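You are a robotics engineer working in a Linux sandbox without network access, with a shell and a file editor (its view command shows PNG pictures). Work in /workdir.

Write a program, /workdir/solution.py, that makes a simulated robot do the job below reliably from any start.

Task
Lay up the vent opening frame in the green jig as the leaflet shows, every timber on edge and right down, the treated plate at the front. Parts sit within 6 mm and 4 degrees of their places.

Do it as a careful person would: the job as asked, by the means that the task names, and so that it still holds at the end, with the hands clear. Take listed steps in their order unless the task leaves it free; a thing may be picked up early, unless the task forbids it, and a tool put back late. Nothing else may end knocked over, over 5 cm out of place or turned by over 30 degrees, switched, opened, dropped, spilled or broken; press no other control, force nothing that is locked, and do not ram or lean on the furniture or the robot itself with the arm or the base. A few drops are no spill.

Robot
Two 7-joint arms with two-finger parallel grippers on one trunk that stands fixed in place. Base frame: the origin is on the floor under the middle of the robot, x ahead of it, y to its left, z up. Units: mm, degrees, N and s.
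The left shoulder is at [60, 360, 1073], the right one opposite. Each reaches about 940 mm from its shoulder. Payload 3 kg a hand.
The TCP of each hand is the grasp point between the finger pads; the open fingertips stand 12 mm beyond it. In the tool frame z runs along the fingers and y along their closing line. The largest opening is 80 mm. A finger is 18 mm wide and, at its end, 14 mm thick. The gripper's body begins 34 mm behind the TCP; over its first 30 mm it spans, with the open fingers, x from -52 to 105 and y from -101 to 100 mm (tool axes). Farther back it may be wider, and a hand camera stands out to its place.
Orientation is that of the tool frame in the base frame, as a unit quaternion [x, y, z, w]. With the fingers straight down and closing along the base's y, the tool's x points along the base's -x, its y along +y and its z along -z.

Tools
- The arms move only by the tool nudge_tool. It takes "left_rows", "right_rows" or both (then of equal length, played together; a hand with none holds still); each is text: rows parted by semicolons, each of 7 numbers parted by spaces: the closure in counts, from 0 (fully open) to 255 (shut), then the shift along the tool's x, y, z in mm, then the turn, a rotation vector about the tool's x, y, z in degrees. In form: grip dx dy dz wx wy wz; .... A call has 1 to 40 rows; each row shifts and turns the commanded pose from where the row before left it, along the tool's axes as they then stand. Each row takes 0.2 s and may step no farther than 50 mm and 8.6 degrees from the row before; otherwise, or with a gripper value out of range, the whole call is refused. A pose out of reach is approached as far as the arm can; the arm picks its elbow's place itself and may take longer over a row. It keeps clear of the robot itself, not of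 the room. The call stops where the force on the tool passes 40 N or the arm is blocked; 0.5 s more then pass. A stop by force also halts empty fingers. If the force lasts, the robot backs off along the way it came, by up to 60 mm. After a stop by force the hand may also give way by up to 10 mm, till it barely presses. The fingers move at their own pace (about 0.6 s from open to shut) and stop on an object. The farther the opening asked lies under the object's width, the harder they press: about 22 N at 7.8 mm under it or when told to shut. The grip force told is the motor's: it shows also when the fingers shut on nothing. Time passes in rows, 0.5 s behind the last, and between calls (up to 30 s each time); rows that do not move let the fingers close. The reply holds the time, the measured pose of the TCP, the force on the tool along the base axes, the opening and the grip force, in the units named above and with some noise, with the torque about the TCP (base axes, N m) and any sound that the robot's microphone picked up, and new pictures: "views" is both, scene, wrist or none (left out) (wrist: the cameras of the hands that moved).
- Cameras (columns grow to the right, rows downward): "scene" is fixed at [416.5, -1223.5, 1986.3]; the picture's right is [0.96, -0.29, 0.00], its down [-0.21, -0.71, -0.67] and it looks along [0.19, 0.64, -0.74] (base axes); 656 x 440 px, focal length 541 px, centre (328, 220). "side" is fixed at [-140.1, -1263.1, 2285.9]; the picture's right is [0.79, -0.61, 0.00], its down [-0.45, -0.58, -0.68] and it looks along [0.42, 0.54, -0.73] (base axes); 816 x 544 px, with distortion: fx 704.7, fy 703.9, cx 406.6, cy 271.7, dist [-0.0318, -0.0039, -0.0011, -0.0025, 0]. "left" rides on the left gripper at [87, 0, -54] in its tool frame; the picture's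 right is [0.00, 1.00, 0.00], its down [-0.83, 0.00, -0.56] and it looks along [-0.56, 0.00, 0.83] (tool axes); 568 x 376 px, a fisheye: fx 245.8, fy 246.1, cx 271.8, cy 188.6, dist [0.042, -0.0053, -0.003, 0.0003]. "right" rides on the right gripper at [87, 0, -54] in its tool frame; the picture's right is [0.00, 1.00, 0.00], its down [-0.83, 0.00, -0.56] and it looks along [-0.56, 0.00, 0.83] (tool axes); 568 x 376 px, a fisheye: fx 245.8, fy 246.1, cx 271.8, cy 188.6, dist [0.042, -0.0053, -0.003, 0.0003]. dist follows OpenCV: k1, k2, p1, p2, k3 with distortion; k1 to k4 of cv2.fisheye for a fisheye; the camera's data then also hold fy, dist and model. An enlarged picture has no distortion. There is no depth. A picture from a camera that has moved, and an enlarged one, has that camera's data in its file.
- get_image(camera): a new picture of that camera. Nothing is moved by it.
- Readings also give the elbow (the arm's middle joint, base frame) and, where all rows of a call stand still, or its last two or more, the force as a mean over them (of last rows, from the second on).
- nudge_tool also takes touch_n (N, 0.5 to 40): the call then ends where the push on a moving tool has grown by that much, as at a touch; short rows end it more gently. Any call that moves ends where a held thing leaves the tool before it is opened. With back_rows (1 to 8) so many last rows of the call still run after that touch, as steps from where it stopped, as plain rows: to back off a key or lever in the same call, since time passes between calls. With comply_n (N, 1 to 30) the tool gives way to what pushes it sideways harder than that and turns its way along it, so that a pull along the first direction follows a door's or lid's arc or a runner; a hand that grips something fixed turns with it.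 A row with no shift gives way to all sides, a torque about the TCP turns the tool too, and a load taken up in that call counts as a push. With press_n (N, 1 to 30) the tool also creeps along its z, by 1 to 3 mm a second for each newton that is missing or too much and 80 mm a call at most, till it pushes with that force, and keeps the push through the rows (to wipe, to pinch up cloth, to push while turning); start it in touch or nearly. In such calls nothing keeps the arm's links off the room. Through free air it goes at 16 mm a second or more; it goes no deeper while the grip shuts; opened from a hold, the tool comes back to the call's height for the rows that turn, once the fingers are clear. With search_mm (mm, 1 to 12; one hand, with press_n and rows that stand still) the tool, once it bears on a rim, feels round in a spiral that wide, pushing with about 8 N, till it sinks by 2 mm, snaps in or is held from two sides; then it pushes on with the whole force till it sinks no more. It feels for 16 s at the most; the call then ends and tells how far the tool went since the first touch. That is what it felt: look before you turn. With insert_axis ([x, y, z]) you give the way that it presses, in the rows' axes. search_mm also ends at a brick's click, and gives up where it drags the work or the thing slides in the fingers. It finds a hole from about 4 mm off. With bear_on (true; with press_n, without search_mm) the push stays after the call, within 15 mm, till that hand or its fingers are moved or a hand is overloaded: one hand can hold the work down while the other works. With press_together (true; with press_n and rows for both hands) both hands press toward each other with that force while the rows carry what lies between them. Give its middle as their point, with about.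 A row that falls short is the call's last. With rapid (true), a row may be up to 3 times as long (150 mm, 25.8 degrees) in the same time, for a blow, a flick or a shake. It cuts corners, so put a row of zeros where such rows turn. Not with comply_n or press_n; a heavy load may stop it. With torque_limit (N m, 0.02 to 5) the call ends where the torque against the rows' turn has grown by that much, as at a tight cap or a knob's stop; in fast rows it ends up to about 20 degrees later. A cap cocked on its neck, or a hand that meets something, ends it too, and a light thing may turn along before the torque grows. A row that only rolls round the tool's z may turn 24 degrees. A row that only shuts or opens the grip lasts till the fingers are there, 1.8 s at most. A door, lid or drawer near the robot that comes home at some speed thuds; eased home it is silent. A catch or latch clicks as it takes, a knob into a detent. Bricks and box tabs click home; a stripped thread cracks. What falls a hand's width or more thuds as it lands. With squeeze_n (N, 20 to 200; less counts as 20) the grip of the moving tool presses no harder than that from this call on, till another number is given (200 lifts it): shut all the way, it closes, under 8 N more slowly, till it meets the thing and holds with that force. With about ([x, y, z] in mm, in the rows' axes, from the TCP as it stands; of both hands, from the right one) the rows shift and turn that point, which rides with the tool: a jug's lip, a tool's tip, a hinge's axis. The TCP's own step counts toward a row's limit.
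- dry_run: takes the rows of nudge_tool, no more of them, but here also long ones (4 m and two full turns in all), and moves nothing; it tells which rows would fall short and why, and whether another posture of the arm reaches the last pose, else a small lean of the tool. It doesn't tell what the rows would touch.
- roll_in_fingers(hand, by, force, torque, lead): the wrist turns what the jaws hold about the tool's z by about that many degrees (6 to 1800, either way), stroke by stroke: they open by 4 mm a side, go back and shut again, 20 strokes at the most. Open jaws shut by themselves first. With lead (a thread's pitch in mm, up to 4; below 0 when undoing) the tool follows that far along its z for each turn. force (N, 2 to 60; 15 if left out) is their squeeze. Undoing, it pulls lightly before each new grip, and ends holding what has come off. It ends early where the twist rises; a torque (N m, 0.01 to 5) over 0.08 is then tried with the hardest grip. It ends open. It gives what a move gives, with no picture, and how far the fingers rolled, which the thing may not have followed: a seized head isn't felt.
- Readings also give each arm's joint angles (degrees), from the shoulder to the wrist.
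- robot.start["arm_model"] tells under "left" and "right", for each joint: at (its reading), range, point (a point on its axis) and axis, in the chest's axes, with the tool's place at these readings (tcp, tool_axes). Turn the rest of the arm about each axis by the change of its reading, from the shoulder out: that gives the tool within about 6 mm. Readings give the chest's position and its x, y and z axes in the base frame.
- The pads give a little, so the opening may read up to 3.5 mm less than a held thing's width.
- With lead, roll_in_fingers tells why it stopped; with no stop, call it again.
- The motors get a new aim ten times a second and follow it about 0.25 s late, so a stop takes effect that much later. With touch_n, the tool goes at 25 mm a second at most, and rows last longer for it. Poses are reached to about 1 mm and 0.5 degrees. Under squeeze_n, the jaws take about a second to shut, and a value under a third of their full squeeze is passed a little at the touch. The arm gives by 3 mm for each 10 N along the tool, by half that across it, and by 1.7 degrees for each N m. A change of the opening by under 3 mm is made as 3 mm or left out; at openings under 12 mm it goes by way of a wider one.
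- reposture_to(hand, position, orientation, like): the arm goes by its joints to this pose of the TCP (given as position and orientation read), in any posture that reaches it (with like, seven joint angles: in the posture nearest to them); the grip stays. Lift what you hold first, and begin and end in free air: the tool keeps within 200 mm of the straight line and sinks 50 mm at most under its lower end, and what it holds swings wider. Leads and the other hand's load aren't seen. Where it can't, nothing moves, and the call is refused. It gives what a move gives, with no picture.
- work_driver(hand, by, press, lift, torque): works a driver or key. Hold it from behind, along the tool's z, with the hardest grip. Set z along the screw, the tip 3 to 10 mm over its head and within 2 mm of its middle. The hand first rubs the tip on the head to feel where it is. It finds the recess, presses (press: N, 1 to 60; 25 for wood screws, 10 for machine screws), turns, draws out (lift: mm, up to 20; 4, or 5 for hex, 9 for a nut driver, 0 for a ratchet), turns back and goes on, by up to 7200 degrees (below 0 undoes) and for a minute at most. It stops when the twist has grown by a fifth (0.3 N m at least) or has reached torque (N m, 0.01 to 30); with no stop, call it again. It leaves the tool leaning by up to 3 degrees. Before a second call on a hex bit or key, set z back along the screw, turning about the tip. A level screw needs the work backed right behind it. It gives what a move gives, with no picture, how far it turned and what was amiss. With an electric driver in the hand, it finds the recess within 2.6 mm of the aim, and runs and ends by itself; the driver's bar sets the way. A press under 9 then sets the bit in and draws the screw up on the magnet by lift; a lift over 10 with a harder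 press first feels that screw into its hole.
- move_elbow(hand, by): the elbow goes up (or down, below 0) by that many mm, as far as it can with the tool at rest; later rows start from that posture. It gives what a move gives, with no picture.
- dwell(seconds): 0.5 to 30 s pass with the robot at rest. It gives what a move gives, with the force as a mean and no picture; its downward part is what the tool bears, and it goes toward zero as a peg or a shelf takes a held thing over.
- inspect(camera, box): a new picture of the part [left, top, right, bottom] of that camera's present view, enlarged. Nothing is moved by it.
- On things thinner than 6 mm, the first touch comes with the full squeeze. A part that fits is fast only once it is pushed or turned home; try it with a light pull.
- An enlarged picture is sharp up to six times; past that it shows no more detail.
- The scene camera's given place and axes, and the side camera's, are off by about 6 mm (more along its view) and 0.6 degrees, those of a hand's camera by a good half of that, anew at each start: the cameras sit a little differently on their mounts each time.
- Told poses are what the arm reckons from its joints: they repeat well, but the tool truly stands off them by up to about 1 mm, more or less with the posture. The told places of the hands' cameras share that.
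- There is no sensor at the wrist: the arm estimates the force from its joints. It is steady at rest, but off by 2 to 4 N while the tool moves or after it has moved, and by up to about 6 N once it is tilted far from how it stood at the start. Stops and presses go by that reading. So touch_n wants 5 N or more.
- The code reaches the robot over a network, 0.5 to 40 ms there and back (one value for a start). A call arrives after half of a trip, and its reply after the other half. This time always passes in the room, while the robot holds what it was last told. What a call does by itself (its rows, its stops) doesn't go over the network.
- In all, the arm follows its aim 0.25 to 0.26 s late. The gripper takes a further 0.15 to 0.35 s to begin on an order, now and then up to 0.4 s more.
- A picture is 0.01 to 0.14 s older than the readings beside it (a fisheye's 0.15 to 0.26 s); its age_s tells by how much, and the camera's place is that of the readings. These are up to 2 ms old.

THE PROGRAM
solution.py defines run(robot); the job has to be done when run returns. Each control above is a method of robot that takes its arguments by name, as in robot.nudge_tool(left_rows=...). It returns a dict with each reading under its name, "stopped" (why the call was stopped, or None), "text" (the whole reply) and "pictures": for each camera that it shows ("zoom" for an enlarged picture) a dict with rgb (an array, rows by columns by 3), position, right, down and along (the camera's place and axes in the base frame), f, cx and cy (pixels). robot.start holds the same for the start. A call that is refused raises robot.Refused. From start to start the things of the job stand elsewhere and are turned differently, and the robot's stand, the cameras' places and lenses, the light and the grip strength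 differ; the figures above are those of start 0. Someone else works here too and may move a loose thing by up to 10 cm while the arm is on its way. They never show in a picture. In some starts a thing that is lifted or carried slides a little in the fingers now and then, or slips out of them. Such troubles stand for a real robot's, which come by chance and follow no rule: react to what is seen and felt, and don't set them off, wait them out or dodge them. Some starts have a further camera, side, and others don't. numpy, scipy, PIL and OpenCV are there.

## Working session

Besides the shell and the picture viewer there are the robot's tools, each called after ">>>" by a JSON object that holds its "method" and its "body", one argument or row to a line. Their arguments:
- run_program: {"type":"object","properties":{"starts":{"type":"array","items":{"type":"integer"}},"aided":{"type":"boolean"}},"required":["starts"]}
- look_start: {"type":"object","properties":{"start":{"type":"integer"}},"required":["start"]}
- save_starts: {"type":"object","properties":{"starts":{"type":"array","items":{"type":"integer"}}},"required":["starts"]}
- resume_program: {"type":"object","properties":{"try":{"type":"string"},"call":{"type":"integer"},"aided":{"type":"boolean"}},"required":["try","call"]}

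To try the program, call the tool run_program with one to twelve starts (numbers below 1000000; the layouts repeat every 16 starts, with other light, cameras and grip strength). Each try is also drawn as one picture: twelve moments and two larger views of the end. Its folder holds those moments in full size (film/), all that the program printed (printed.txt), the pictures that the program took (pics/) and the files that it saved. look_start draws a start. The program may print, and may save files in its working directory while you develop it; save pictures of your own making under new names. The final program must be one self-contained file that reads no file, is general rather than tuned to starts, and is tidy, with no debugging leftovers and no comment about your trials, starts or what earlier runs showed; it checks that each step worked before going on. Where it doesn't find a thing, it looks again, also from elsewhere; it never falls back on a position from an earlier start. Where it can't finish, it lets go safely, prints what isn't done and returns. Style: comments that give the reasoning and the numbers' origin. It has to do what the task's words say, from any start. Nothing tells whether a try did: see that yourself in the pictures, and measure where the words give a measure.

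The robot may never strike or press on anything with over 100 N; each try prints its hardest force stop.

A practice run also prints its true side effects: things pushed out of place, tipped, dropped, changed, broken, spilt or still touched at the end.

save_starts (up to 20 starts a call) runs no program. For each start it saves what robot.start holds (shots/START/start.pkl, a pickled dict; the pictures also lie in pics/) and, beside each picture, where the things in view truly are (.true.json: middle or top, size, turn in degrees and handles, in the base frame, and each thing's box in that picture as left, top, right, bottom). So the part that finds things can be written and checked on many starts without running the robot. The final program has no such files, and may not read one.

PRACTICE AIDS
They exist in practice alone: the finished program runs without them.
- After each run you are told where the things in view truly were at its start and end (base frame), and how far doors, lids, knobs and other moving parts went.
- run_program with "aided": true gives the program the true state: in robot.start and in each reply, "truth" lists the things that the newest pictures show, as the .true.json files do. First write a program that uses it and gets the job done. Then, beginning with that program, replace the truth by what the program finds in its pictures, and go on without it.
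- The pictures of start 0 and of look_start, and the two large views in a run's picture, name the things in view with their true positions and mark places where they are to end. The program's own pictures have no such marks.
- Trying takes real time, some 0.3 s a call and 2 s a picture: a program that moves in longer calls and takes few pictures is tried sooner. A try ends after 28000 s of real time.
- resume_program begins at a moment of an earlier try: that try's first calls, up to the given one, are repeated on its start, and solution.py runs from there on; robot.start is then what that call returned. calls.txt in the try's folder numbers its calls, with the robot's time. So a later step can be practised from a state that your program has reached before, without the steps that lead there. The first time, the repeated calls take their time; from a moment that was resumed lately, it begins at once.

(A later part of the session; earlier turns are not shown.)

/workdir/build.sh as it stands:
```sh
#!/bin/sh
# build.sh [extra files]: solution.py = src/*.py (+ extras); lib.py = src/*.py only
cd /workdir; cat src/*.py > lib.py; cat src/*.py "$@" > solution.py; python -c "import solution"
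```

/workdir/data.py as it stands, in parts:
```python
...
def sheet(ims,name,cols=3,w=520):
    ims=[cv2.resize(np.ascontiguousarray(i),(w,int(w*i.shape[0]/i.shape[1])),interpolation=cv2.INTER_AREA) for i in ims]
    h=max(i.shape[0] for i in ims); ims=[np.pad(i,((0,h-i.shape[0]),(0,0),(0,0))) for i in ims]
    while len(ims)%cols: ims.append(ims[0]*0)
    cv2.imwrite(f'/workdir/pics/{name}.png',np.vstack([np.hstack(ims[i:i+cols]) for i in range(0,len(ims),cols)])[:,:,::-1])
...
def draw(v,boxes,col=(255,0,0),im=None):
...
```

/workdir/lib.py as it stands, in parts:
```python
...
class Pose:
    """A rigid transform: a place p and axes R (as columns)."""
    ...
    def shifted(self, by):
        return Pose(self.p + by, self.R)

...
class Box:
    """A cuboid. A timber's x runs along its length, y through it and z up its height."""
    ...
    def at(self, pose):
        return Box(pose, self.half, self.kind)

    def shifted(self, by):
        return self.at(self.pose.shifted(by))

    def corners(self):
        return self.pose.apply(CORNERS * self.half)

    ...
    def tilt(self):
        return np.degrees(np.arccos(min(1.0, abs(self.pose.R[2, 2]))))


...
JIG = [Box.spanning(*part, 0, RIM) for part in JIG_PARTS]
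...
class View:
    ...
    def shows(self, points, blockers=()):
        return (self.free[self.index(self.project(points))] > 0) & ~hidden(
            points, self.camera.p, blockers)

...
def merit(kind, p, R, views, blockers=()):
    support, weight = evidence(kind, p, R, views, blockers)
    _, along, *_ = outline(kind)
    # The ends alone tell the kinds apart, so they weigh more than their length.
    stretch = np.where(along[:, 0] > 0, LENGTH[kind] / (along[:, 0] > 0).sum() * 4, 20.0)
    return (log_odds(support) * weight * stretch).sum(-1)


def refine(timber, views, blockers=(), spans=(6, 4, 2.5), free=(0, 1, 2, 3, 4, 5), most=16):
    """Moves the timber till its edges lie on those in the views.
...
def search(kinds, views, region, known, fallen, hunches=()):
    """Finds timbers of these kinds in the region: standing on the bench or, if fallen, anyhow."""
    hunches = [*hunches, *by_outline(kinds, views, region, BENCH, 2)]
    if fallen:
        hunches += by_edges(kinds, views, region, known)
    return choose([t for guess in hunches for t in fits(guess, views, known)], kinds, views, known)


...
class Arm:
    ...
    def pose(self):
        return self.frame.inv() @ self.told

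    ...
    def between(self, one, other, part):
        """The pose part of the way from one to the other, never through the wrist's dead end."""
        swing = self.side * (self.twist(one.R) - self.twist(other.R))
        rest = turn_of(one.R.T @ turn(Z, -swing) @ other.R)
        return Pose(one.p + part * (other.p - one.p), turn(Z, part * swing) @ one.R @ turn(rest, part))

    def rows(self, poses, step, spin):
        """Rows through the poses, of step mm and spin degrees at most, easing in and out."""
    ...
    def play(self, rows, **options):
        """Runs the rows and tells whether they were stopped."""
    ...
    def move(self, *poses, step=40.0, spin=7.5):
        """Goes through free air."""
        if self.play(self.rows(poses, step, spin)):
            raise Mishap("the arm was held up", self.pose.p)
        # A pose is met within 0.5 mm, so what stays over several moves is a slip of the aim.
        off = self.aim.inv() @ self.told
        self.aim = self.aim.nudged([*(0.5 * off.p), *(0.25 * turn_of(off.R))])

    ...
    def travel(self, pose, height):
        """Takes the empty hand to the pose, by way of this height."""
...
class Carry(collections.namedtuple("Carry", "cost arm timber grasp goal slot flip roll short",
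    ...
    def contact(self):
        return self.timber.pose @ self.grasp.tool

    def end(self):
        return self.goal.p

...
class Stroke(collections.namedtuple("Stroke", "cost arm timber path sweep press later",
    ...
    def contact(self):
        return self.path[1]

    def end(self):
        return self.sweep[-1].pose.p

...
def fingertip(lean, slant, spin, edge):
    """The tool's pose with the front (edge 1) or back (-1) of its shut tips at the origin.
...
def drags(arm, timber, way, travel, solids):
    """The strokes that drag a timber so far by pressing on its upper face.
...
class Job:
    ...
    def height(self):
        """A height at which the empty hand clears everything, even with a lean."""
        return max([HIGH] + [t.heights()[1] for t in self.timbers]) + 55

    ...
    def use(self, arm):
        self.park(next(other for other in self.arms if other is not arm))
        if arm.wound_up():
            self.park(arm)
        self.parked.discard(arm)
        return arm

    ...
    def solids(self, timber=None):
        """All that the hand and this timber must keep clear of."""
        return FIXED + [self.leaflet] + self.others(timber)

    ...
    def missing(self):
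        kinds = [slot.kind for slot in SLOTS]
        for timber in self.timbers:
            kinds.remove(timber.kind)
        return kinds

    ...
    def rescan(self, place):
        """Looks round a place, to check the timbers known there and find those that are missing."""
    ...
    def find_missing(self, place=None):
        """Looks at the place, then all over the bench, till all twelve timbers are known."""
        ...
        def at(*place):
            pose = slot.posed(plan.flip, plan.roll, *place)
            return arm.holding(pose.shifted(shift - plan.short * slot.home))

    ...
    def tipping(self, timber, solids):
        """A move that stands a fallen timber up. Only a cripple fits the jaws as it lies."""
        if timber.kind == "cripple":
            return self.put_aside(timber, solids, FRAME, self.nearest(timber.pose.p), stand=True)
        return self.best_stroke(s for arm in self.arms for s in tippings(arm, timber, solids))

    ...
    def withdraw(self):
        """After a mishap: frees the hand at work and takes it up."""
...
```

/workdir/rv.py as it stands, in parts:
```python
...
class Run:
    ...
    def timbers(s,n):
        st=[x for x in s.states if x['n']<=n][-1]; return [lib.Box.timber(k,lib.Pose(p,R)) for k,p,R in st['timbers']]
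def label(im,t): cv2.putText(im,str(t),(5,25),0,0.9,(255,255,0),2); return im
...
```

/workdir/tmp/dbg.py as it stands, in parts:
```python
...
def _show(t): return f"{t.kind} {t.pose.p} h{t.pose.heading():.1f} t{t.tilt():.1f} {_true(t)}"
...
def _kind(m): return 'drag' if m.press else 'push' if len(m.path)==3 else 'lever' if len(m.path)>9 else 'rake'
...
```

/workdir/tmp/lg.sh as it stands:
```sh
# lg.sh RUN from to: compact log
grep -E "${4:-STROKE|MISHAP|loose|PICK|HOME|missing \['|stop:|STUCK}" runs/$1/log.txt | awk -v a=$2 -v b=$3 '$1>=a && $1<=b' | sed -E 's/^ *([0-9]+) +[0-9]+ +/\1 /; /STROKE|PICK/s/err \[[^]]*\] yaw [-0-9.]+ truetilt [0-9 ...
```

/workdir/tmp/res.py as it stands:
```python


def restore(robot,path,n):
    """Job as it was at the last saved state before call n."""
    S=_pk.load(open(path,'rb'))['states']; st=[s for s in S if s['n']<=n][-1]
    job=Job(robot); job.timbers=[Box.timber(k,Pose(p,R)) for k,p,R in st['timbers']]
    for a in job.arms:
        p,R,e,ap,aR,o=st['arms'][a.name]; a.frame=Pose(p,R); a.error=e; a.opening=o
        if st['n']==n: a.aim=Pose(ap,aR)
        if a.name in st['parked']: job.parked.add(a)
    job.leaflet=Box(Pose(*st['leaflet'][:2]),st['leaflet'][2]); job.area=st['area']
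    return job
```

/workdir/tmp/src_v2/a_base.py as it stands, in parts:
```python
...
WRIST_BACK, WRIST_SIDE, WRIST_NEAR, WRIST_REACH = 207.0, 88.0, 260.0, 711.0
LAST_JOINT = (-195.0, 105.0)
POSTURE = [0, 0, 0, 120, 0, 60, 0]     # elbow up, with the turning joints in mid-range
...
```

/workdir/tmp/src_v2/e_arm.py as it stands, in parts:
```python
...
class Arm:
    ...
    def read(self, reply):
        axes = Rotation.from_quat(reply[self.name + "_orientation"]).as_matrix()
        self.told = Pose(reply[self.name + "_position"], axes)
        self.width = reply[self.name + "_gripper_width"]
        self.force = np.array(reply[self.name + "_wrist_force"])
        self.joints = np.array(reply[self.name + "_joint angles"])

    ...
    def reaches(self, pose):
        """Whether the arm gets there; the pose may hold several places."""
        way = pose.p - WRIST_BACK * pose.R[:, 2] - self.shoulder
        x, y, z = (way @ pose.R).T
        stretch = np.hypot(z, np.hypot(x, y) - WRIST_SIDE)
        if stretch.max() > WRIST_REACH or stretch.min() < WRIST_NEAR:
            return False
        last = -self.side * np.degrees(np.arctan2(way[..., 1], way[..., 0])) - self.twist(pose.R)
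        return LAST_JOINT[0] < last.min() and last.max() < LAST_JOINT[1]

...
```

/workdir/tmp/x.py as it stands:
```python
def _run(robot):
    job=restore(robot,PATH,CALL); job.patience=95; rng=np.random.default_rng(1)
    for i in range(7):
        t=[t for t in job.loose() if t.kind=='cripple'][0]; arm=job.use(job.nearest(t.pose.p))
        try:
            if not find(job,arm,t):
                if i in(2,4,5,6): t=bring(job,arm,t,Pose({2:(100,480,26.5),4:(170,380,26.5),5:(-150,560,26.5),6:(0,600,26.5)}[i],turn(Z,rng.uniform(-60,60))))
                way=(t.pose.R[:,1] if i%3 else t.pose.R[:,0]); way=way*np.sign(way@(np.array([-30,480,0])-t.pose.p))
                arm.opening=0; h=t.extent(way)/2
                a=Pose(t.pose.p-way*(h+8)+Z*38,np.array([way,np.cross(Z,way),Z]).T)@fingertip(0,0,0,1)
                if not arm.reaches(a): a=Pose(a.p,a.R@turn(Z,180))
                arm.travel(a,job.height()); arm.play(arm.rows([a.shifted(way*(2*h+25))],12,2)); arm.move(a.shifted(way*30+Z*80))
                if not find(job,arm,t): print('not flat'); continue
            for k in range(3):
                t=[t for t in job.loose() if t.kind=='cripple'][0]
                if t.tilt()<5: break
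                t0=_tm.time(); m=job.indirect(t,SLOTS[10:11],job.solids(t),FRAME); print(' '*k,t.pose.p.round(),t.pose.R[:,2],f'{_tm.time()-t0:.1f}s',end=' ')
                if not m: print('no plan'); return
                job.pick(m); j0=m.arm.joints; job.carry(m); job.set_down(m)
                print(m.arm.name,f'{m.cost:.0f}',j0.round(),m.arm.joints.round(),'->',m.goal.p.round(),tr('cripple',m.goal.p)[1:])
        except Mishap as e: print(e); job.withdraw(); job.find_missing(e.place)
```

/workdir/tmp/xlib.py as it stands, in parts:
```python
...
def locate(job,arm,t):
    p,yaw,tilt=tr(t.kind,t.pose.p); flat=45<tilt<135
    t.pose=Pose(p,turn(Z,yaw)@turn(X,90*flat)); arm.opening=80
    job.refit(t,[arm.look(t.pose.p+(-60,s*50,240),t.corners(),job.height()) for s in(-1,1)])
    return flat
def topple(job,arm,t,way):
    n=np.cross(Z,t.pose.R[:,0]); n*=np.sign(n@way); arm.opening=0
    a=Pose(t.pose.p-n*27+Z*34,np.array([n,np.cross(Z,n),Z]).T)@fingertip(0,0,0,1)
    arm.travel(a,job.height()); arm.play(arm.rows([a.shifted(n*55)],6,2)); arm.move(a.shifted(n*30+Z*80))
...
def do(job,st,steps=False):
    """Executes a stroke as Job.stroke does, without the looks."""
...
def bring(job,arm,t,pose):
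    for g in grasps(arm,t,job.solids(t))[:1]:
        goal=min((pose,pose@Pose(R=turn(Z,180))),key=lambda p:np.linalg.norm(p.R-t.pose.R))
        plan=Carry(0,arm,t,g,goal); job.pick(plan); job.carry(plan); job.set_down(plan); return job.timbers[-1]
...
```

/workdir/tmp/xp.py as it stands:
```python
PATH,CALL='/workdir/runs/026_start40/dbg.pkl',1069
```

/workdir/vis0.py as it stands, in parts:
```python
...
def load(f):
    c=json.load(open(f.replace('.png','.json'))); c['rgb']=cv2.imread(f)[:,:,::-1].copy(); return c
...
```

View /workdir/pics/a.png

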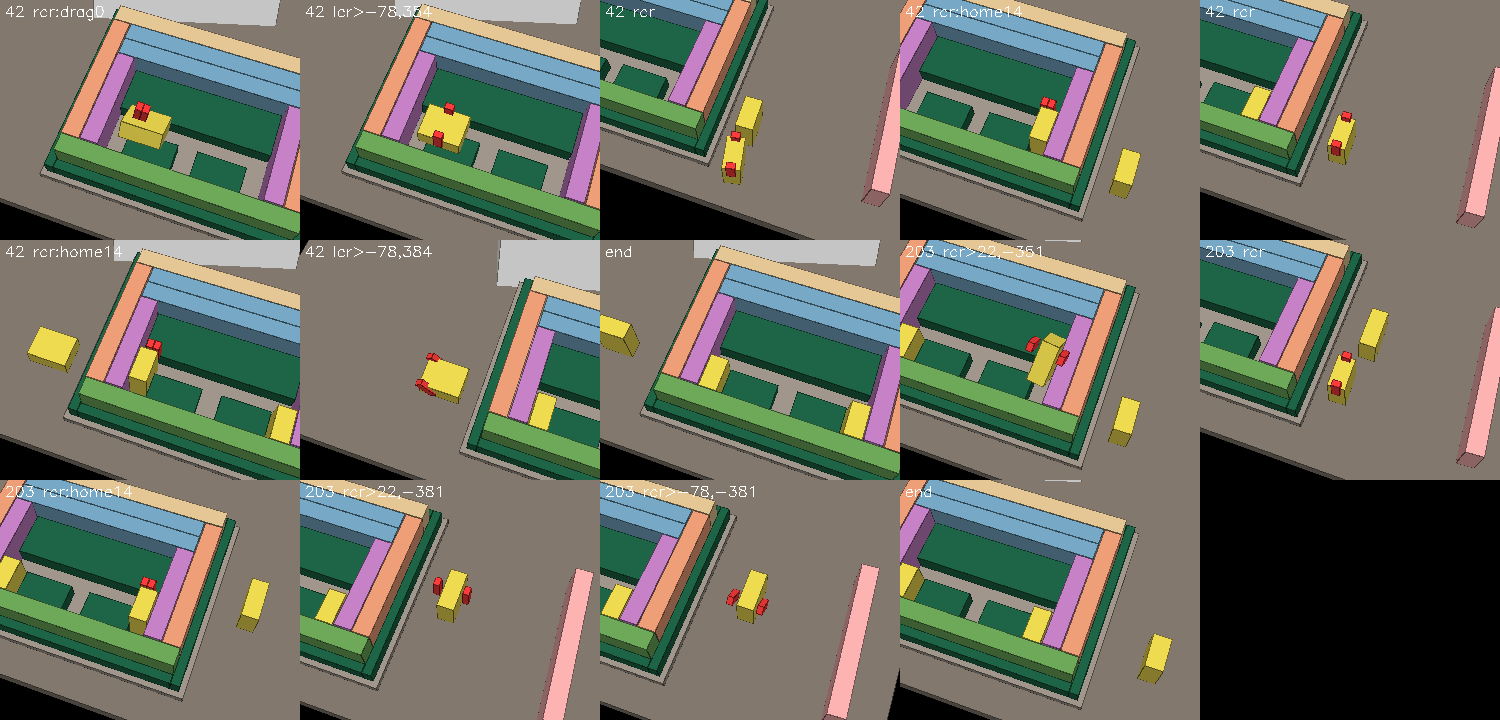

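```bash
cd /workdir; python - <<'E'
import pickle,numpy as np
s=pickle.load(open('shots/0/start.pkl','rb')); m=s['arm_model']['right']
print(type(m), m.keys() if isinstance(m,dict) else len(m))
for k,v in m.items(): print(k,v)
E
sh tmp/lg.sh 040_start40 60 125 '.' | cut -c1-170 | head -30; cat tmp/b_cri.txt | awk '$2!="ok"' | cut -c1-200; tail -1 tmp/b_cri.txt
```

```text
<class 'dict'> dict_keys(['at', 'range', 'point', 'axis', 'slides', 'tcp', 'tool_axes'])
at [6.47, -18.22, 8.1, 138.08, 2.91, 60.0, 12.71]
range [[-164.0, 164.0], [-99.0, 99.0], [-164.0, 164.0], [6.0, 174.0], [-164.0, 164.0], [-33.0, 179.0], [-209.0, 119.0]]
point [[60.0, -360.0, 0.0], [60.0, -360.0, 0.0], [-38.2, -371.1, 300.2], [37.6, -350.8, 325.7], [401.3, -264.5, 205.1], [401.3, -264.5, 205.1], [487.1, -245.2, 98.1]]
axis [[0.0, 0.0, 1.0], [-0.1127, 0.9936, 0.0], [-0.3107, -0.0353, 0.9499], [-0.2445, 0.9686, -0.044], [0.8448, 0.1905, -0.5], [-0.2201, 0.9755, -0.0001], [0.0001, -0.0001, -1.0]]
slides [False, False, False, False, False, False, False]
tcp [487.1, -245.2, -1.9]
tool_axes [[-1.0, 0.0, -0.0001], [0.0, 1.0, -0.0001], [0.0001, -0.0001, -1.0]]
63 fit 3 cripple [-48 367 1] h90 t90 err [-1 1 0] yaw 0 truetilt 90 clarity 0.89
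67 fit 4 cripple [-48 367 1] h90 t90 err [-1 1 0] yaw 0 truetilt 90 clarity 0.89
69 feel False tcp [-48 367 1] F [1 0 2] 
70 took 70 32 cripple [-48 367 0] h90 t89 err [-1 1 -0] yaw 0 truetilt 90
74 feel False tcp [-84 -353 1] F [-0 1 6] cripple [-84 -353 0] h0 t89 err [-0 1 -0] yaw 0 truetilt 90
76 PICK right cripple [-84 -353 1] h-0 t90 d34 L-35 u0 o80 r0 -> bench [-105 -353 26]
88 fit 3 cripple [-84 -354 1] h0 t90 err [-0 0 0] yaw 0 truetilt 90 clarity 0.85
92 fit 4 cripple [-84 -354 1] h0 t90 err [-0 0 0] yaw 0 truetilt 90 clarity 0.86
94 feel False tcp [-84 -363 11] F [-0 -0 2] 
95 took 70 32 cripple [-84 -354 1] h0 t90 err [-0 -0 0] yaw 0 truetilt 90
99 SHORT row 5 (row 5: joint 6 at its end (1 is at the shoulder); short by 5 mm and 0 degrees)
99 feel True tcp [-115 -353 46] F [0 0 -0] cripple [-104 -353 36] h89 t0 err [-0 1 -0] yaw -0 truetilt 0
102 joints nudge right [-98 16 78 149 -8 -15 -16] [595 -505 994]
103 joints nudge right [-73 22 59 108 -21 62 -5] [633 -558 1031]
108 PICK right cripple [-104 -356 26] h89 t0 d18 L0 u0 o52 r0 -> bench [100 480 26]
111 fit 1 cripple [-104 -356 26] h89 t0 err [-1 0 0] yaw 0 truetilt 0 clarity 0.96
115 fit 2 cripple [-104 -356 26] h89 t0 err [-1 0 0] yaw 0 truetilt 0 clarity 0.94
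117 feel False tcp [-104 -356 52] F [0 1 1] 
118 took 38 31 cripple [-104 -356 26] h89 t0 err [-1 0 -1] yaw 0 truetilt 0
118 MISHAP there is no way to carry a timber [-104 -356 53]
122 feel False tcp [-104 -353 52] F [-1 -1 6] cripple [-104 -353 26] h90 t0 err [-0 0 -0] yaw 0 truetilt 0
125 RESCAN [-104 -356 52] []
42 FAIL 26s cri cripple down jig | rcr:drag0 rcr>42,-366 rcr rcr:home14 rcr rcr:home14 STUCK no cripple can be got to its place  
203 FAIL 17s cri cripple down jig | rcr>22,-351 rcr rcr:home14 STUCK no cripple can be got to its place  
220 FAIL 20s cri cripple down jig | rcr:drag0 rcr>-83,-360 STUCK no cripple can be got to its place  
done
done
```

```bash
cd /workdir; python - <<'E'
def sub(p,a,b):
    s=open(p).read(); assert s.count(a)==1,(p,a,s.count(a)); open(p,'w').write(s.replace(a,b))
sub('src/e_arm.py','''        stretch = np.hypot(z, np.hypot(x, y) - WRIST_SIDE)
        if stretch.max() > WRIST_REACH or stretch.min() < WRIST_NEAR:
            return False
''','''        aside = np.hypot(x, y) - WRIST_SIDE
        stretch = np.hypot(z, aside)
        if stretch.max() > WRIST_REACH or stretch.min() < WRIST_NEAR:
            return False
        # With the elbow up, the hand can't bend back much beyond the line of the forearm.
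        forearm = np.arccos((stretch ** 2 + FOREARM ** 2 - UPPER_ARM ** 2) / (2 * stretch * FOREARM))
        if np.degrees(np.arctan2(aside, z) - forearm).min() < 12:
            return False
''')
sub('src/a_base.py','''LAST_JOINT = ''','''UPPER_ARM, FOREARM = 327.0, 393.0
LAST_JOINT = ''')
E
sed -i 's/t=\[t for t in job.loose() if t.kind==.cripple.\]\[0\]; arm=job.use(job.nearest(t.pose.p))/t=[t for t in job.loose() if t.kind=="cripple"][0]; arm=job.use(job.nearest(t.pose.p)); sd=np.array([1,arm.side,1])/; s/Pose({2:(100,480,26.5),4:(170,380,26.5),5:(-150,560,26.5),6:(0,600,26.5)}\[i\]/Pose(sd*{2:(100,480,26.5),4:(140,380,26.5),5:(-150,470,26.5),6:(0,500,26.5)}[i]/; s/np.array(\[-30,480,0\])/sd*[-30,430,0]/' tmp/x.py
./build.sh tmp/dbg.py tmp/res.py tmp/xlib.py tmp/xp.py tmp/x.py; cd tmp; (NP=1 sh batch.sh cri $(grep -v 'cripple up\|cripple tilted' b_cri.txt | awk '$1!="done"{print $1}' | sort -un) > /dev/null 2>&1 &)
```

```text
(no output)
```

>>> {"method": "resume_program", "body": {
  "try": "026_start40",
  "call": 1069,
  "aided": true
}}

```text
start 40: the program ran to its end; ended at 2413 s after 334 calls; force stops 0; side effects: none; picture: runs/041_start40/film.png
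truly, at the start (base frame, mm): treated sole plate middle [756.0, 260.0, 844.0], turned 0.0 degrees; top plate middle [796.0, -566.0, 844.0], turned 0.0 degrees; king stud middle [621.0, 191.0, 844.0], turned 1.0 degrees; king stud middle [819.0, -483.0, 844.0], turned 4.0 degrees; header piece middle [677.0, 351.0, 844.0], turned 2.0 degrees; header piece middle [751.0, -647.0, 844.0], turned -3.0 degrees; jack stud middle [615.0, 456.0, 844.0], turned 5.0 degrees; jack stud middle [923.0, 438.0, 844.0], turned 15.0 degrees; cripple block middle [840.0, 181.0, 844.0], turned -1.0 degrees; cripple block middle [619.0, -483.0, 844.0], turned 4.0 degrees; cripple block middle [487.0, -521.0, 844.0], turned -23.0 degrees; rough sill middle [684.0, -758.0, 844.0], turned -1.0 degrees
truly, at the end (base frame, mm): treated sole plate middle [548.0, -150.0, 862.0], turned -90.0 degrees; top plate middle [873.0, -151.0, 862.0], turned 90.0 degrees; king stud middle [711.0, 73.0, 862.0], turned 0.0 degrees; king stud middle [712.0, -372.0, 862.0], turned 0.0 degrees; header piece middle [797.0, -150.0, 862.0], turned 90.0 degrees; header piece middle [835.0, -150.0, 862.0], turned 90.0 degrees; jack stud middle [671.0, 33.0, 862.0], turned 0.0 degrees; jack stud middle [673.0, -334.0, 862.0], turned 0.0 degrees; cripple block middle [602.0, -6.0, 862.0], turned -180.0 degrees; cripple block middle [645.0, 261.0, 844.0], turned 165.0 degrees; cripple block middle [602.0, -295.0, 862.0], turned 0.0 degrees; rough sill middle [684.0, -758.0, 844.0], turned -1.0 degrees
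 [-206.  366.    1.] [ 0. -1.  0.] 0.4s left 79 [-43.  27.  47. 141.  56.  31.  40.] [-75.  49.  73. 141. -23.   6. -53.] -> [-105.  411.   26.] (-150.0, 0)
 [-77. 362.   1.] [ 0.5 -0.9  0. ] 1.9s left 118 [-29.  41.  45. 115. -44.  42. -17.] [-39.  34.  56. 121. -41.  46. -47.] -> [-105.  351.    1.] (180.0, 90)
  [-105.  351.    1.] [-0. -1.  0.] 0.5s left 74 [-35.  38.  42. 124.  41.  33.  54.] [-69.  63.  77. 128. -28.  36. -70.] -> [-105.  351.   26.] (0.0, 180)
 [102. 420.   1.] [ 0. -1.  0.] 0.4s left 66 [-7. 60.  5. 66. 46. 65. 62.] [ 37.  54. -37.  74. -16.  68. 108.] -> [ 75. 486.  26.] (0.0, 0)
 [-30. 486.  17.] [1. 0. 0.] 0.4s left 101 [  -3.   63.   10.   50.   -6.  112. -175.] [ 30.  33. -22. 103. -38.  61. -56.] -> [-25. 531.  26.] (-90.0, 180)
there is no way to carry a timber
there is no way to carry a timber
 [-70. 404.  17.] [0.6 0.8 0. ] 0.4s left 64 [ -18.   44.   20.   93.   23.   75. -137.] [ 15.  55.  -7.  56.   1. 114.  -7.] -> [-65. 411.  26.] (165.0, 0)
[214] MISHAP there is no way to carry a timber [-26. 532.  53.]
[253] MISHAP there is no way to carry a timber [-25. 532.  53.]
[334] END 410s real, 64 views, open 2
```

```bash
cd /workdir; cut -c1-200 tmp/b_cri.txt
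```

```text
7 ok 6s cri cripple down jig | rcr>-111,-339 rcr rcr:home14  
13 ok 30s cri cripple down bench | rcr>-105,-368 rcr>-105,-353 rcr rcr:home14  
42 ok 20s cri cripple down jig | rcr:drag0 lcr>-78,354 rcr rcr:home14 rcr rcr:home14 lcr>-78,384  
129 ok 6s cri cripple down bench | rcr>-101,-489 rcr  
203 ok 16s cri cripple down jig | rcr>22,-351 rcr rcr:home14 rcr>22,-366 rcr>-78,-426  
217 ok 12s cri cripple down jig | lcr>-143,337 rcr  
220 ok 17s cri cripple down jig | rcr:drag0 lcr>-83,345 lcr>-63,375 lcr  
254 ok 5s cri cripple down bench | rcr>-68,-471 rcr  
281 ok 10s cri cripple down jig | rcr>-89,-352 rcr rcr:home14  
done
```

```bash
cd /workdir/tmp; for k in rake lever drag push; do echo $k $(grep -c ":$k" b_a.txt); done; grep ':lever' b_a.txt | cut -c1-170 | head -40; cat m_gen.py | head -30; cat m_cls.py | head -20
```

```text
rake 45
lever 16
drag 34
push 0
66 ok 15s top lean level jig low | rto:drag91 rki>37,-390 rto:drag8 rto:drag48 rto:lever48  
92 ok 87s top flat level jig high | rto:drag0 rto:rake19 rto:rake89 rto:rake74 rto:lever78 rto  
146 ok 6s top flat level jig low | rto:drag8 rki>54,-386 rto:drag44 rto:lever48  
198 ok 3s kin lean level jig low | rki:lever7  
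207 ok 21s top lean level bench low | rcr>-206,-581 rto:drag0 rki:lever0 rki>-206,394 rto:drag0 rto:drag30 rto:rake13 rto  
220 ok 10s cri cripple down jig | rcr:drag0 lcr:rake18 rcr:lever27 rcr ['force stop'] 
238 ok 3s kin lean level jig low | rki:lever4  
297 ok 25s sol flat level bench low | lja>77,607 lcr>-203,547 lso:drag0 lso:lever34 lso:drag32 lso:rake19 lso  
304 ok 6s kin lean level jig low | rki:lever10  
353 ok 2s kin lean level jig low | rki:lever5  
359 ok 1s kin lean level jig low | rki:lever5  
365 ok 12s top flat level jig low | rki>69,-384 rto:drag8 rto:drag47 rto:lever48 rto:drag85 rto:lever63  
383 ok 2s kin lean level jig low | rki:lever6  
386 ok 19s top flat pitched jig low | rto:drag90 rto:drag8 rki>54,-397 rto:lever48  
393 ok 16s top flat level jig high | rto:drag0 rto:rake19 rto:rake1 rhe>-205,414 rto:drag0 rto:drag0 rto:drag35 rto:lever27 rto:rake15 rto ['force stop'] 
415 FAIL 27s top flat level jig low | rki>60,-409 rto:drag8 rto:drag47 rto:lever48 rto:drag91 rto:drag129 rto:lever65 rto:drag175 rto:drag199 rto:drag139 STUCK no top pla
# forced slips: saves the states that they lead to
from mock import *
part=int(sys.argv[1]); out=[]; rng=np.random.default_rng(100+part); t0=time.time()
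while time.time()-t0<float(sys.argv[2]):
    s=int(rng.choice([k for k in range(16) if k!=10])); S=pickle.load(open(f'states{s}.pkl','rb')); i=int(rng.integers(len(S)))
    T0,L=layout(s); W=World(unpack(S[i]),L,rng); job=attach(W); m=np.array([t.pose.p[:2] for t in T0]); job.area=np.array([m.min(0)+(20,0),m.max(0)])
    if any(sl.lacks(t) for sl in job.open_slots() for t in job.loose()): continue
    W.slip_chance=1; W.window=(0.2,11); who=[]
    W.on_slip=lambda: who.append((W.hold[0],W.truth()[W.hold[0]].pose.p))
    try: job.advance(); continue
    except Mishap as e: job.withdraw(); W.rest()
    except Stuck as e: continue
    if who: out.append(dict(s=s,i=i,T=pack(W.truth()),who=who[0][0],at=who[0][1],leaf=W.leaf,before=S[i]))
pickle.dump(out,open(f'slips{part}.pkl','wb')); print(len(out))
from mock import *
import collections
S=pickle.load(open('slips0.pkl','rb'))+pickle.load(open('slips1.pkl','rb'))
def cls(t):
    R=t.pose.R; pitch=np.degrees(np.arcsin(abs(R[2,0]))); roll=np.degrees(np.arctan2(abs(R[2,1]),abs(R[2,2]))); lo=t.heights()[0]
    if lo<-100: return 'FLOOR'
    where='jig' if gaps([t],[Box.spanning(-214,214,-274,274,0,400)]).min()<0 else 'bench'
    if t.kind=='cripple': return f"cripple {'up' if t.tilt()<2 else 'tilted' if t.tilt()<30 else 'down'} {where}"
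    return f"{'edge' if roll<8 else 'steep' if roll<35 else 'lean' if roll<80 else 'flat'} {'level' if pitch<1.5 else 'pitched'} {where} {'low' if lo<20 else 'high'}"
if __name__=='__main__':
    C=collections.Counter(); O=collections.Counter(); K=collections.Counter()
    for k,x in enumerate(S):
        T=unpack(x['T']); B=unpack(x['before']); C[cls(T[x['who']])]+=1
        for j,(a,b) in enumerate(zip(T,B)):
            if j!=x['who'] and a.tilt()>3: O[cls(a)]+=1
        if x['leaf']: K['leaf']+=1
    for k,v in sorted(C.items()): print(v,k)
    print(O,K)
    pick=[k for k,x in enumerate(S) if unpack(x['T'])[x['who']].tilt()>35 and unpack(x['T'])[x['who']].kind!='cripple']
    print(len(pick),collections.Counter(unpack(S[k]['T'])[S[k]['who']].kind for k in pick))
```

```bash
cd /workdir; cat > tmp/xp.py <<'E'
PATH,CALL='/workdir/runs/020_start0/dbg.pkl',471
E
cat > tmp/x.py <<'E'
def _run(robot):
    job=restore(robot,PATH,CALL); arm=job.use(job.arms[0]); job.area=np.array(job.area); job.patience=200
    t=[t for t in job.timbers if t.kind=='sill'][0]; mid=-480
    t=bring(job,arm,t,Pose((-60,mid,26.5)))
    locate(job,arm,t)
    def drag(way,travel):
        for st in drags(arm,t,way,travel,job.solids(t)): print(way.round(),travel,end=' '); do(job,st)
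        locate(job,arm,t)
    drag(X,45); drag(-X,45)
    topple(job,arm,t,-Y); locate(job,arm,t)
    for w,d in((X,45),(-X,80),(X,20),(Y,45),(-Y,45),(Y,80)):
        drag(max((t.pose.R[:,i]*s for i in range(3) for s in(-1,1)),key=lambda v:v@w),d)
    for gap in(40,25,55,12):
        try:
            for k in range(3):
                if t.tilt()<5: break
                m=job.tipping(t,job.solids(t))
                if not m: print('no tipping'); return
                print(' ',t.pose.p.round(),round(t.tilt()),end=' '); do(job,m,steps=_kind(m)=='lever'); job.made.append((t.at(t.pose),m.contact(),m.end()))
                job.find_missing(m.end()); t=[t for t in job.timbers if t.kind=='sill'][0]
            t=bring(job,arm,t,Pose((-20,-274-19-gap,26.5))); locate(job,arm,t)
            n=Y; arm.opening=0; a=Pose(t.pose.p-n*27+Z*34,np.array([n,np.cross(Z,n),Z]).T)@fingertip(0,0,0,1)
            arm.travel(a,job.height()); arm.play(arm.rows([a.shifted(n*(gap+5)*0.8+n*14)],6,2)); arm.move(a.shifted(Z*80))
            job.find_missing(t.pose.p); t=[t for t in job.timbers if t.kind=='sill'][0]; print('gap',gap,_show(t))
        except Mishap as m: print(m); job.withdraw()
E
./build.sh tmp/dbg.py tmp/res.py tmp/xlib.py tmp/xp.py tmp/x.py
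```

```text
(no output)
```

>>> {"method": "resume_program", "body": {
  "try": "020_start0",
  "call": 471,
  "aided": true
}}

```text
start 0: the program ran to its end; ended at 1312 s after 234 calls; force stops 0; side effects: none; picture: runs/042_start0/film.png
truly, at the start (base frame, mm): treated sole plate middle [708.0, 263.0, 844.0], turned -3.0 degrees; top plate middle [742.0, -558.0, 844.0], turned -3.0 degrees; king stud middle [598.0, 178.0, 844.0], turned 6.0 degrees; king stud middle [819.0, -467.0, 844.0], turned 2.0 degrees; header piece middle [763.0, 344.0, 844.0], turned 3.0 degrees; header piece middle [740.0, -649.0, 844.0], turned 1.0 degrees; jack stud middle [610.0, 456.0, 844.0], turned -19.0 degrees; jack stud middle [834.0, 454.0, 844.0], turned 11.0 degrees; cripple block middle [798.0, 178.0, 844.0], turned 1.0 degrees; cripple block middle [599.0, -474.0, 844.0], turned -1.0 degrees; cripple block middle [508.0, -478.0, 844.0], turned 17.0 degrees; rough sill middle [778.0, -730.0, 844.0], turned -4.0 degrees
truly, at the end (base frame, mm): treated sole plate middle [548.0, -150.0, 862.0], turned -90.0 degrees; top plate middle [872.0, -150.0, 862.0], turned -90.0 degrees; king stud middle [711.0, 73.0, 862.0], turned 0.0 degrees; king stud middle [711.0, -373.0, 862.0], turned 0.0 degrees; header piece middle [796.0, -151.0, 862.0], turned 90.0 degrees; header piece middle [834.0, -149.0, 862.0], turned 90.0 degrees; jack stud middle [672.0, 35.0, 862.0], turned 0.0 degrees; jack stud middle [673.0, -333.0, 862.0], turned 0.0 degrees; cripple block middle [602.0, -5.0, 862.0], turned 0.0 degrees; cripple block middle [603.0, -150.0, 862.0], turned 0.0 degrees; cripple block middle [603.0, -295.0, 862.0], turned 0.0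 degrees; rough sill middle [691.0, -447.0, 843.0], turned 0.0 degrees
[1. 0. 0.] 45 sill drag cost 0 off -0.4 -> UP [43.  1.  0.] 
[-1. -0. -0.] 45 sill drag cost 0 off -0.6 -> UP [-44.   1.   0.] 
[ 1.  0. -0.] 45 sill drag cost 0 off 0.2 -> tilt 90 [43.  0.  0.] 
[-1. -0.  0.] 80 sill drag cost 0 off -0.1 -> tilt 90 [-78.   0.   0.] 
[ 1. -0. -0.] 20 sill drag cost 0 off 0.1 -> tilt 90 [22.  0.  0.] 
[ 0.  1. -0.] 45 sill drag cost 0 off 0.0 -> tilt 90 [ 1. 43.  0.] 
[-0. -1.  0.] 45 sill drag cost 0 off -0.1 -> tilt 90 [  0. -43.   0.] 
[ 0.  1. -0.] 80 sill drag cost 0 off 0.1 -> tilt 90 [ 3. 77.  0.] 
  [ -69. -455.    1.] 90 sill rake cost 2 off -1.6 -> UP [ -6. -42.  25.] 
gap 40 sill [ -21.7 -336.2   26. ] h0.6 t0.0 err [ -2.7 -39.2   1. ] yaw 0.6 truetilt 136
a timber isn't where it was
[225] MISHAP a timber isn't where it was [ -22. -336.   26.]
[234] CRASH Traceback (most recent call last):
  File "solution.py", line 2135, in run
    try: _run(_Proxy(robot))
         ~~~~^^^^^^^^^^^^^^^
  File "solution.py", line 2263, in _run
    t=bring(job,arm,t,Pose((-20,-274-19-gap,26.5))); locate(job,arm,t)
  File "solution.py", line 2209, in bring
    plan=Carry(0,arm,t,g,goal); job.pick(plan); job.carry(plan); job.set_down(plan); return job.timbers[-1]
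                                ~~~~~~~~^^^^^^
  File "solution.py", line 2067, in g
    r=f(*a,**k)
  File "solution.py", line 2067, in g
    r=f(*a,**k)
  File "solution.py", line 1671, in pick
    self.timbers.remove(timber)
    ~~~~~~~~~~~~~~~~~~~^^^^^^^^
ValueError: list.remove(x): x not in list

[234] END 317s real, 44 views, open 1
```

```bash
cd /workdir; cat rv.py; sh tmp/lg.sh 042_start0 185 226 '.' | cut -c1-150
```

```text
# rebuild the Views of a debug run
import pickle,glob,numpy as np,cv2,lib
from data import sheet,draw,KIND,J0
class Run:
    def __init__(s,d):
        s.d=d if '/' in d else 'runs/'+d; D=pickle.load(open(s.d+'/dbg.pkl','rb')); s.views,s.states=D['views'],D['states']
        s.files=sorted(glob.glob(s.d+'/pics/*_zoom.png'),key=lambda f:int(f.split('/')[-1].split('_')[0])); assert len(s.files)==len(s.views),(len(s.files),len(s.views))
    def view(s,i):
        d=s.views[i]; pic=dict(d['meta'],rgb=cv2.imread(s.files[i])[:,:,::-1].copy())
        v=lib.View(pic,d['tcp'],d['opening'],lib.Pose(*d['frame']),d['error']); v.rgb=pic['rgb']; v.n=d['n']; v.stack=d['stack']; v.truth=d['truth']; return v
    def between(s,a,b): return [s.view(i) for i,d in enumerate(s.views) if a<=d['n']<=b]
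    def tagged(s,t): return [s.view(i) for i,d in enumerate(s.views) if t in d['stack']]
    def timbers(s,n):
        st=[x for x in s.states if x['n']<=n][-1]; return [lib.Box.timber(k,lib.Pose(p,R)) for k,p,R in st['timbers']]
def label(im,t): cv2.putText(im,str(t),(5,25),0,0.9,(255,255,0),2); return im
if __name__=='__main__':
    import sys
    r=Run(sys.argv[1]); a,b=int(sys.argv[2]),int(sys.argv[3]); V=r.between(a,b); T=r.timbers(int(sys.argv[4])) if len(sys.argv)>4 else []
    sheet([label(draw(v,T),f'{v.n} {v.camera.p.round()}') for v in V],'a',min(len(V),4),420 if len(V)>3 else 540)
187 hold slide -0 swing 0 score 0.42
189 feel False tcp [-19 -333 53] F [2 -0 0] sill [-19 -333 26] h-180 t0 err [-1 -0 -0] yaw 0 truetilt 180
198 fit 2 sill [-19 -333 26] h0 t0 err [-1 -0 0] yaw 0 truetilt 180 clarity 0.86
202 RESCAN [-19 -333 26] []
218 loose sill [-21 -336 26] h0 t0 err [-2 -39 1] yaw 0 truetilt 136
218 missing []
218 PICK right sill [-21 -336 26] h0 t0 d12 L0 u0 o52 r0 -> bench [-20 -318 26]
221 fit 1 sill [-19 -333 26] h1 t0 err [-0 -36 1] yaw 1 truetilt 136 clarity 0.03
225 fit 2 sill [-19 -333 26] h1 t0 err [-0 -36 1] yaw 1 truetilt 136 clarity 0.04
225 MISHAP a timber isn't where it was [-22 -336 26]
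226 PICK right sill [-21 -336 26] h0 t0 d12 L0 u0 o52 r0 -> bench [-20 -348 26]
```

```bash
cd /workdir; cat data.py | tail -25; OMP_NUM_THREADS=1 python - <<'E'
from rv import *
from lib import *
np.set_printoptions(suppress=True,precision=2)
r=Run('042_start0'); V=r.between(203,218); T=r.timbers(203); t=[x for x in T if x.kind=='sill'][0]; K=[x for x in T if x is not t]
f,c=refine(t,V,JIG+K,(9,6,4,2.5),[0,1,5],32); print(f.pose.p,c,merit('sill',f.pose.p[None],f.pose.R[None],V,JIG+K)/(2*326+180))
top=t.corners()[1::2]; print(sum(v.shows(top,JIG+K) for v in V))
for g in search(['sill'],V,Box(Pose((*t.pose.p[:2],100)),(380,380,125)),K,True,[t]): print(g.pose.p,g.tilt(),merit('sill',g.pose.p[None],g.pose.R[None],V,JIG+K)/(2*326+180))
sheet([draw(v,[f]) for v in V[:4]],'a',4,420)
E
```

```text
def pinhole(c,f=230,n=640):
    from vis0 import proj
    R=np.array([c['right'],c['down'],c['along']]); u,v=np.meshgrid(np.arange(n),np.arange(480))
    P=np.stack([(u-n/2)/f,(v-260)/f,u*0+1.],-1)@R*100+c['position']; uv=proj(c,P).astype('f')
    o={k:c[k] for k in('position','right','down','along')}; o.update(f=f,cx=n/2,cy=260,rgb=cv2.remap(c['rgb'],uv[...,0],uv[...,1],cv2.INTER_CUBIC))
    return o,(cv2.remap(np.ones(c['rgb'].shape[:2],'f'),uv[...,0],uv[...,1],1)>.99)&(o['rgb'].max(-1)>3)
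def view(D,k,cal):
    import lib
    d=D[k]; p,R,e=cal[d['hand']]; c=d['pic']; m=None
    if 'model' in c: c,m=pinhole(c)
    v=lib.View(c,d['tool'][0],d['width'],lib.Pose(p,R),e); v.rgb=c['rgb']
    if m is not None: v.free&=cv2.erode(m.astype(np.uint8),np.ones((7,7)))
    return v
def cals(s):
    C=pickle.load(open('/workdir/tmp/cal.pkl','rb')); return {h:C[s,h] for h in('left','right')}
def draw(v,boxes,col=(255,0,0),im=None):
    import lib
    im=v.rgb.copy() if im is None else im
    for b in boxes:
        q=v.project(b.corners())
        for i in range(8):
            for k in(1,2,4):
                if i&k==0: cv2.line(im,tuple((q[i]*8).astype(int).clip(-1e6,1e6).astype(int).tolist()),tuple((q[i|k]*8).astype(int).clip(-1e6,1e6).astype(int).tolist()),col,1,cv2.LINE_AA,3)
    return im
J0=np.array([710,-150,818.])Traceback (most recent call last):
  File "<stdin>", line 4, in <module>
  File "/workdir/rv.py", line 7, in __init__
    s.files=sorted(glob.glob(s.d+'/pics/*_zoom.png'),key=lambda f:int(f.split('/')[-1].split('_')[0])); assert len(s.files)==len(s.views),(len(s.files),len(s.views))
                                                                                                               ^^^^^^^^^^^^^^^^^^^^^^^^^^
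AssertionError: (45, 44)
```

View /workdir/pics/a.png

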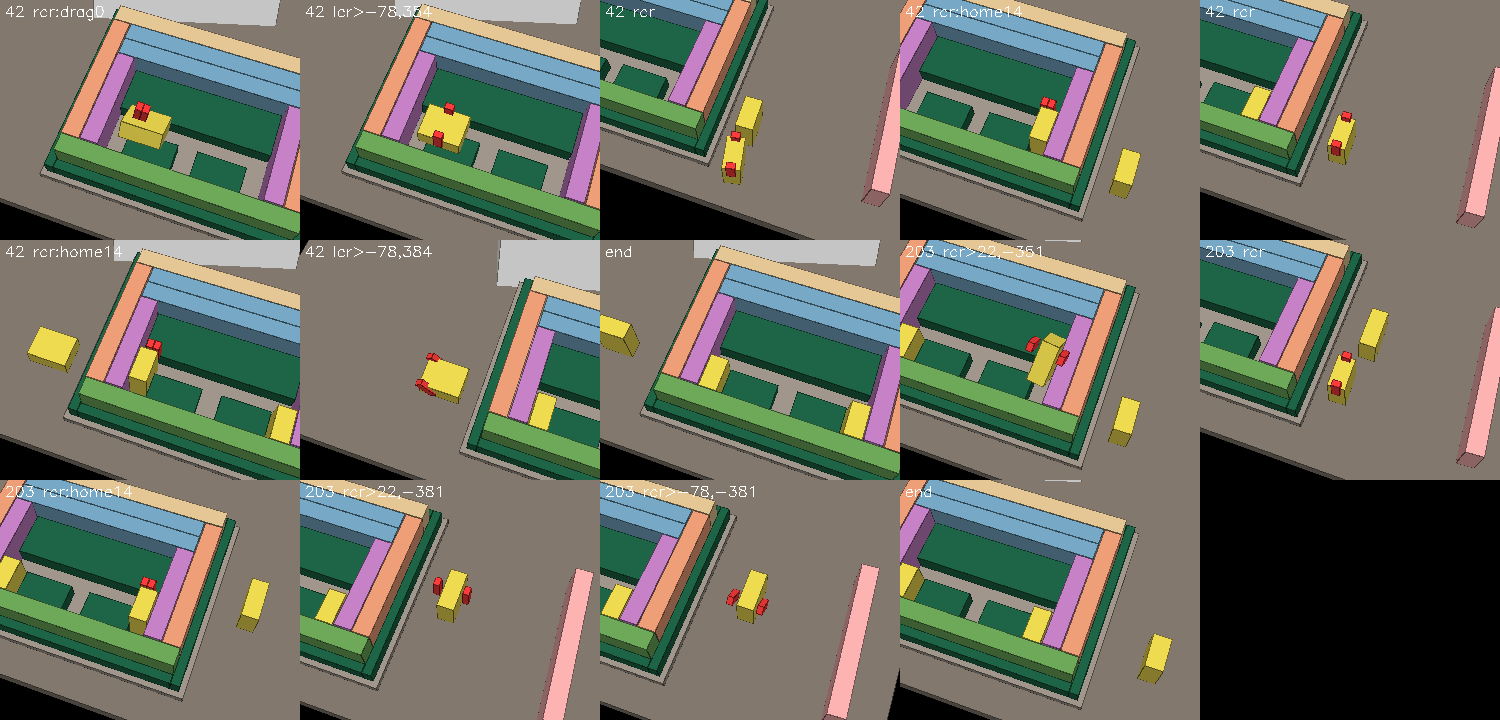

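```bash
cd /workdir; ls runs/042_start0/pics | head -4; sed -i 's/; assert len(s.files)==len(s.views),(len(s.files),len(s.views))/[-len(s.views):]/' rv.py; OMP_NUM_THREADS=1 python - <<'E'
from rv import *
from lib import *
np.set_printoptions(suppress=True,precision=2)
r=Run('042_start0'); V=r.between(203,218); T=r.timbers(203); t=[x for x in T if x.kind=='sill'][0]; K=[x for x in T if x is not t]
f,c=refine(t,V,JIG+K,(9,6,4,2.5),[0,1,5],32); print(f.pose.p,c,merit('sill',f.pose.p[None],f.pose.R[None],V,JIG+K)/(2*326+180))
top=t.corners()[1::2]; print(sum(v.shows(top,JIG+K) for v in V))
for g in search(['sill'],V,Box(Pose((*t.pose.p[:2],100)),(380,380,125)),K,True,[t]): print(g.pose.p,g.tilt(),merit('sill',g.pose.p[None],g.pose.R[None],V,JIG+K)/(2*326+180))
sheet([draw(v,[f]) for v in V[:3]],'a',3,480)
E
```

```text
526_zoom.json
526_zoom.png
532_zoom.json
532_zoom.png
[ -21.65 -336.17   26.  ] 0.3758068486078628 [-0.42]
[5 5 5 5]
[ -21.05 -297.62   25.58] 43.5110148320435 [0.97]
```

View /workdir/pics/a.png

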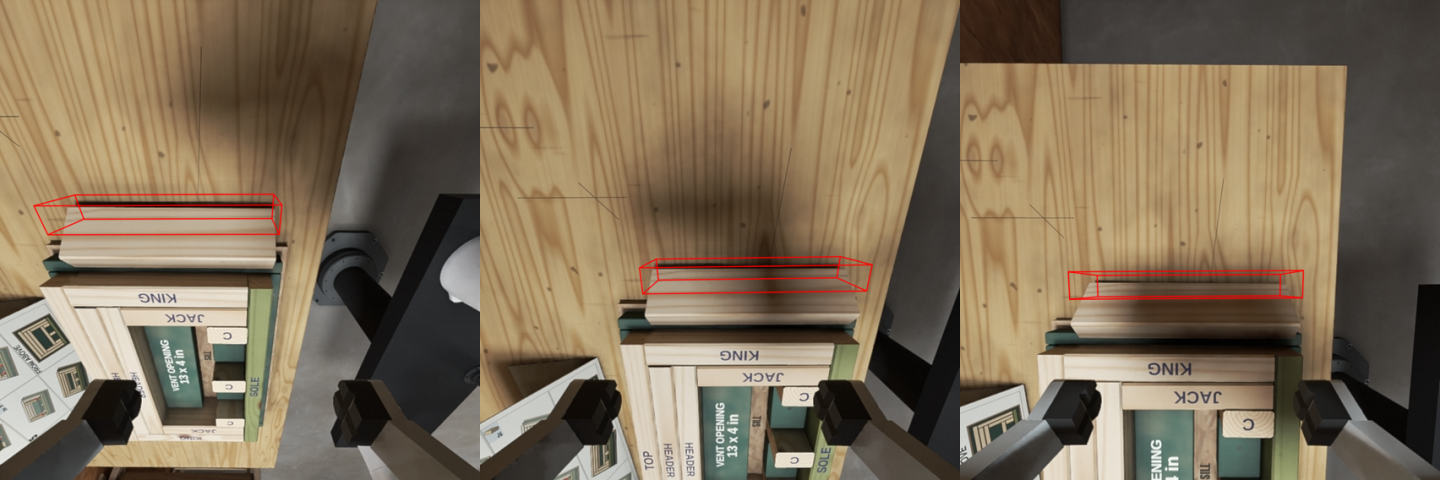

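```bash
cd /workdir; sh tmp/lg.sh 026_start43 235 330 '.' | cut -c1-150 | head -14
cat > tmp/xp.py <<'E'
PATH,CALL='/workdir/runs/026_start43/dbg.pkl',254
E
cat > tmp/x.py <<'E'
def _run(robot):
    job=restore(robot,PATH,CALL)
    for a in job.arms: a.aim=a.told
    job.rescan(np.array([140.,-150,100])); print(job.missing())
    job.rescan(np.array([40.,-100,100])); print(job.missing())
E
./build.sh tmp/dbg.py tmp/res.py tmp/xlib.py tmp/xp.py tmp/x.py
```

```text
240 exam king stud [0 -222 44] h-179 t0 err [-1 -0 0] yaw 0 truetilt 0 clarity 0.51
240 PICK right header [110 -487 26] h3 t0 d18 L-10 u0 o52 r3 -> slot [89 1 175]
243 fit 1 header [109 -487 26] h2 t0 err [-2 -0 0] yaw -0 truetilt 0 clarity 0.74
244 joints nudge right [-39 57 34 56 -27 64 -14] [821 -637 964]
247 fit 2 header [109 -486 26] h3 t0 err [-2 0 0] yaw -0 truetilt 0 clarity 0.74
249 feel False tcp [108 -486 53] F [-1 0 1] 
250 took 38 40 header [109 -487 26] h2 t0 err [-1 0 -1] yaw -0 truetilt 0
253 hold slide 0 swing 0 score 0.36
254 MISHAP FORCED drop [94 -85 173]
256 RESCAN [93 -84 173] ['header']
264 joints nudge right [-69 24 87 114 -48 42 -138] [697 -242 1128]
267 joints nudge right [-16 47 62 55 -40 97 -148] [747 -160 1164]
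272 missing ['header']
272 RESCAN [120 -120 0] ['header']
```

>>> {"method": "resume_program", "body": {
  "try": "026_start43",
  "call": 256,
  "aided": true
}}

```text
start 43: the program ran to its end; ended at 473 s after 31 calls; force stops 0; side effects: none; picture: runs/043_start43/film.png
truly, at the start (base frame, mm): treated sole plate middle [694.0, 262.0, 844.0], turned -2.0 degrees; top plate middle [775.0, -552.0, 844.0], turned 2.0 degrees; king stud middle [635.0, 190.0, 844.0], turned 0.0 degrees; king stud middle [823.0, -470.0, 844.0], turned -1.0 degrees; header piece middle [652.0, 335.0, 844.0], turned 0.0 degrees; header piece middle [822.0, -637.0, 844.0], turned 3.0 degrees; jack stud middle [608.0, 409.0, 844.0], turned -3.0 degrees; jack stud middle [844.0, 455.0, 844.0], turned 9.0 degrees; cripple block middle [847.0, 171.0, 844.0], turned -13.0 degrees; cripple block middle [593.0, -463.0, 844.0], turned 1.0 degrees; cripple block middle [482.0, -466.0, 844.0], turned 0.0 degrees; rough sill middle [685.0, -742.0, 844.0], turned 9.0 degrees
truly, at the end (base frame, mm): treated sole plate middle [548.0, -151.0, 863.0], turned -90.0 degrees; top plate middle [875.0, -150.0, 863.0], turned 90.0 degrees; king stud middle [711.0, 73.0, 862.0], turned 0.0 degrees; king stud middle [711.0, -372.0, 862.0], turned 0.0 degrees; header piece middle [652.0, 335.0, 844.0], turned 0.0 degrees; header piece middle [853.0, -306.0, 936.0], turned 103.0 degrees; jack stud middle [608.0, 409.0, 844.0], turned -3.0 degrees; jack stud middle [844.0, 455.0, 844.0], turned 9.0 degrees; cripple block middle [847.0, 171.0, 844.0], turned -13.0 degrees; cripple block middle [593.0, -463.0, 844.0], turned 1.0 degrees; cripple block middle [482.0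, -466.0, 844.0], turned 0.0 degrees; rough sill middle [685.0, -742.0, 844.0], turned 9.0 degrees
[]
[]
[31] END 30s real, 10 views, open 8
```

```bash
cd /workdir; R=$(ls runs | tail -1); echo $R; OMP_NUM_THREADS=1 python - $R <<'E'
from rv import *
import sys
r=Run(sys.argv[1]); V=r.between(0,1000); print(len(V),[(x['name'],x['centre'],x['yaw'],x['tilt']) for x in V[0].truth if 'header' in x['name']])
T=r.timbers(1000); print([(t.kind,t.pose.p.round()) for t in T if t.kind=='header'])
sheet([label(draw(v,[]),f'{v.camera.p.round()}') for v in V[:6]],'a',3,480)
E
```

```text
043_start43
10 [('header piece', [652.0, 335.0, 844.0], 0.0, 0), ('header piece', [853.0, -306.0, 936.0], 103.0, 38)]
[('header', array([ 110., -487.,   26.])), ('header', array([-59., 485.,  26.]))]
```

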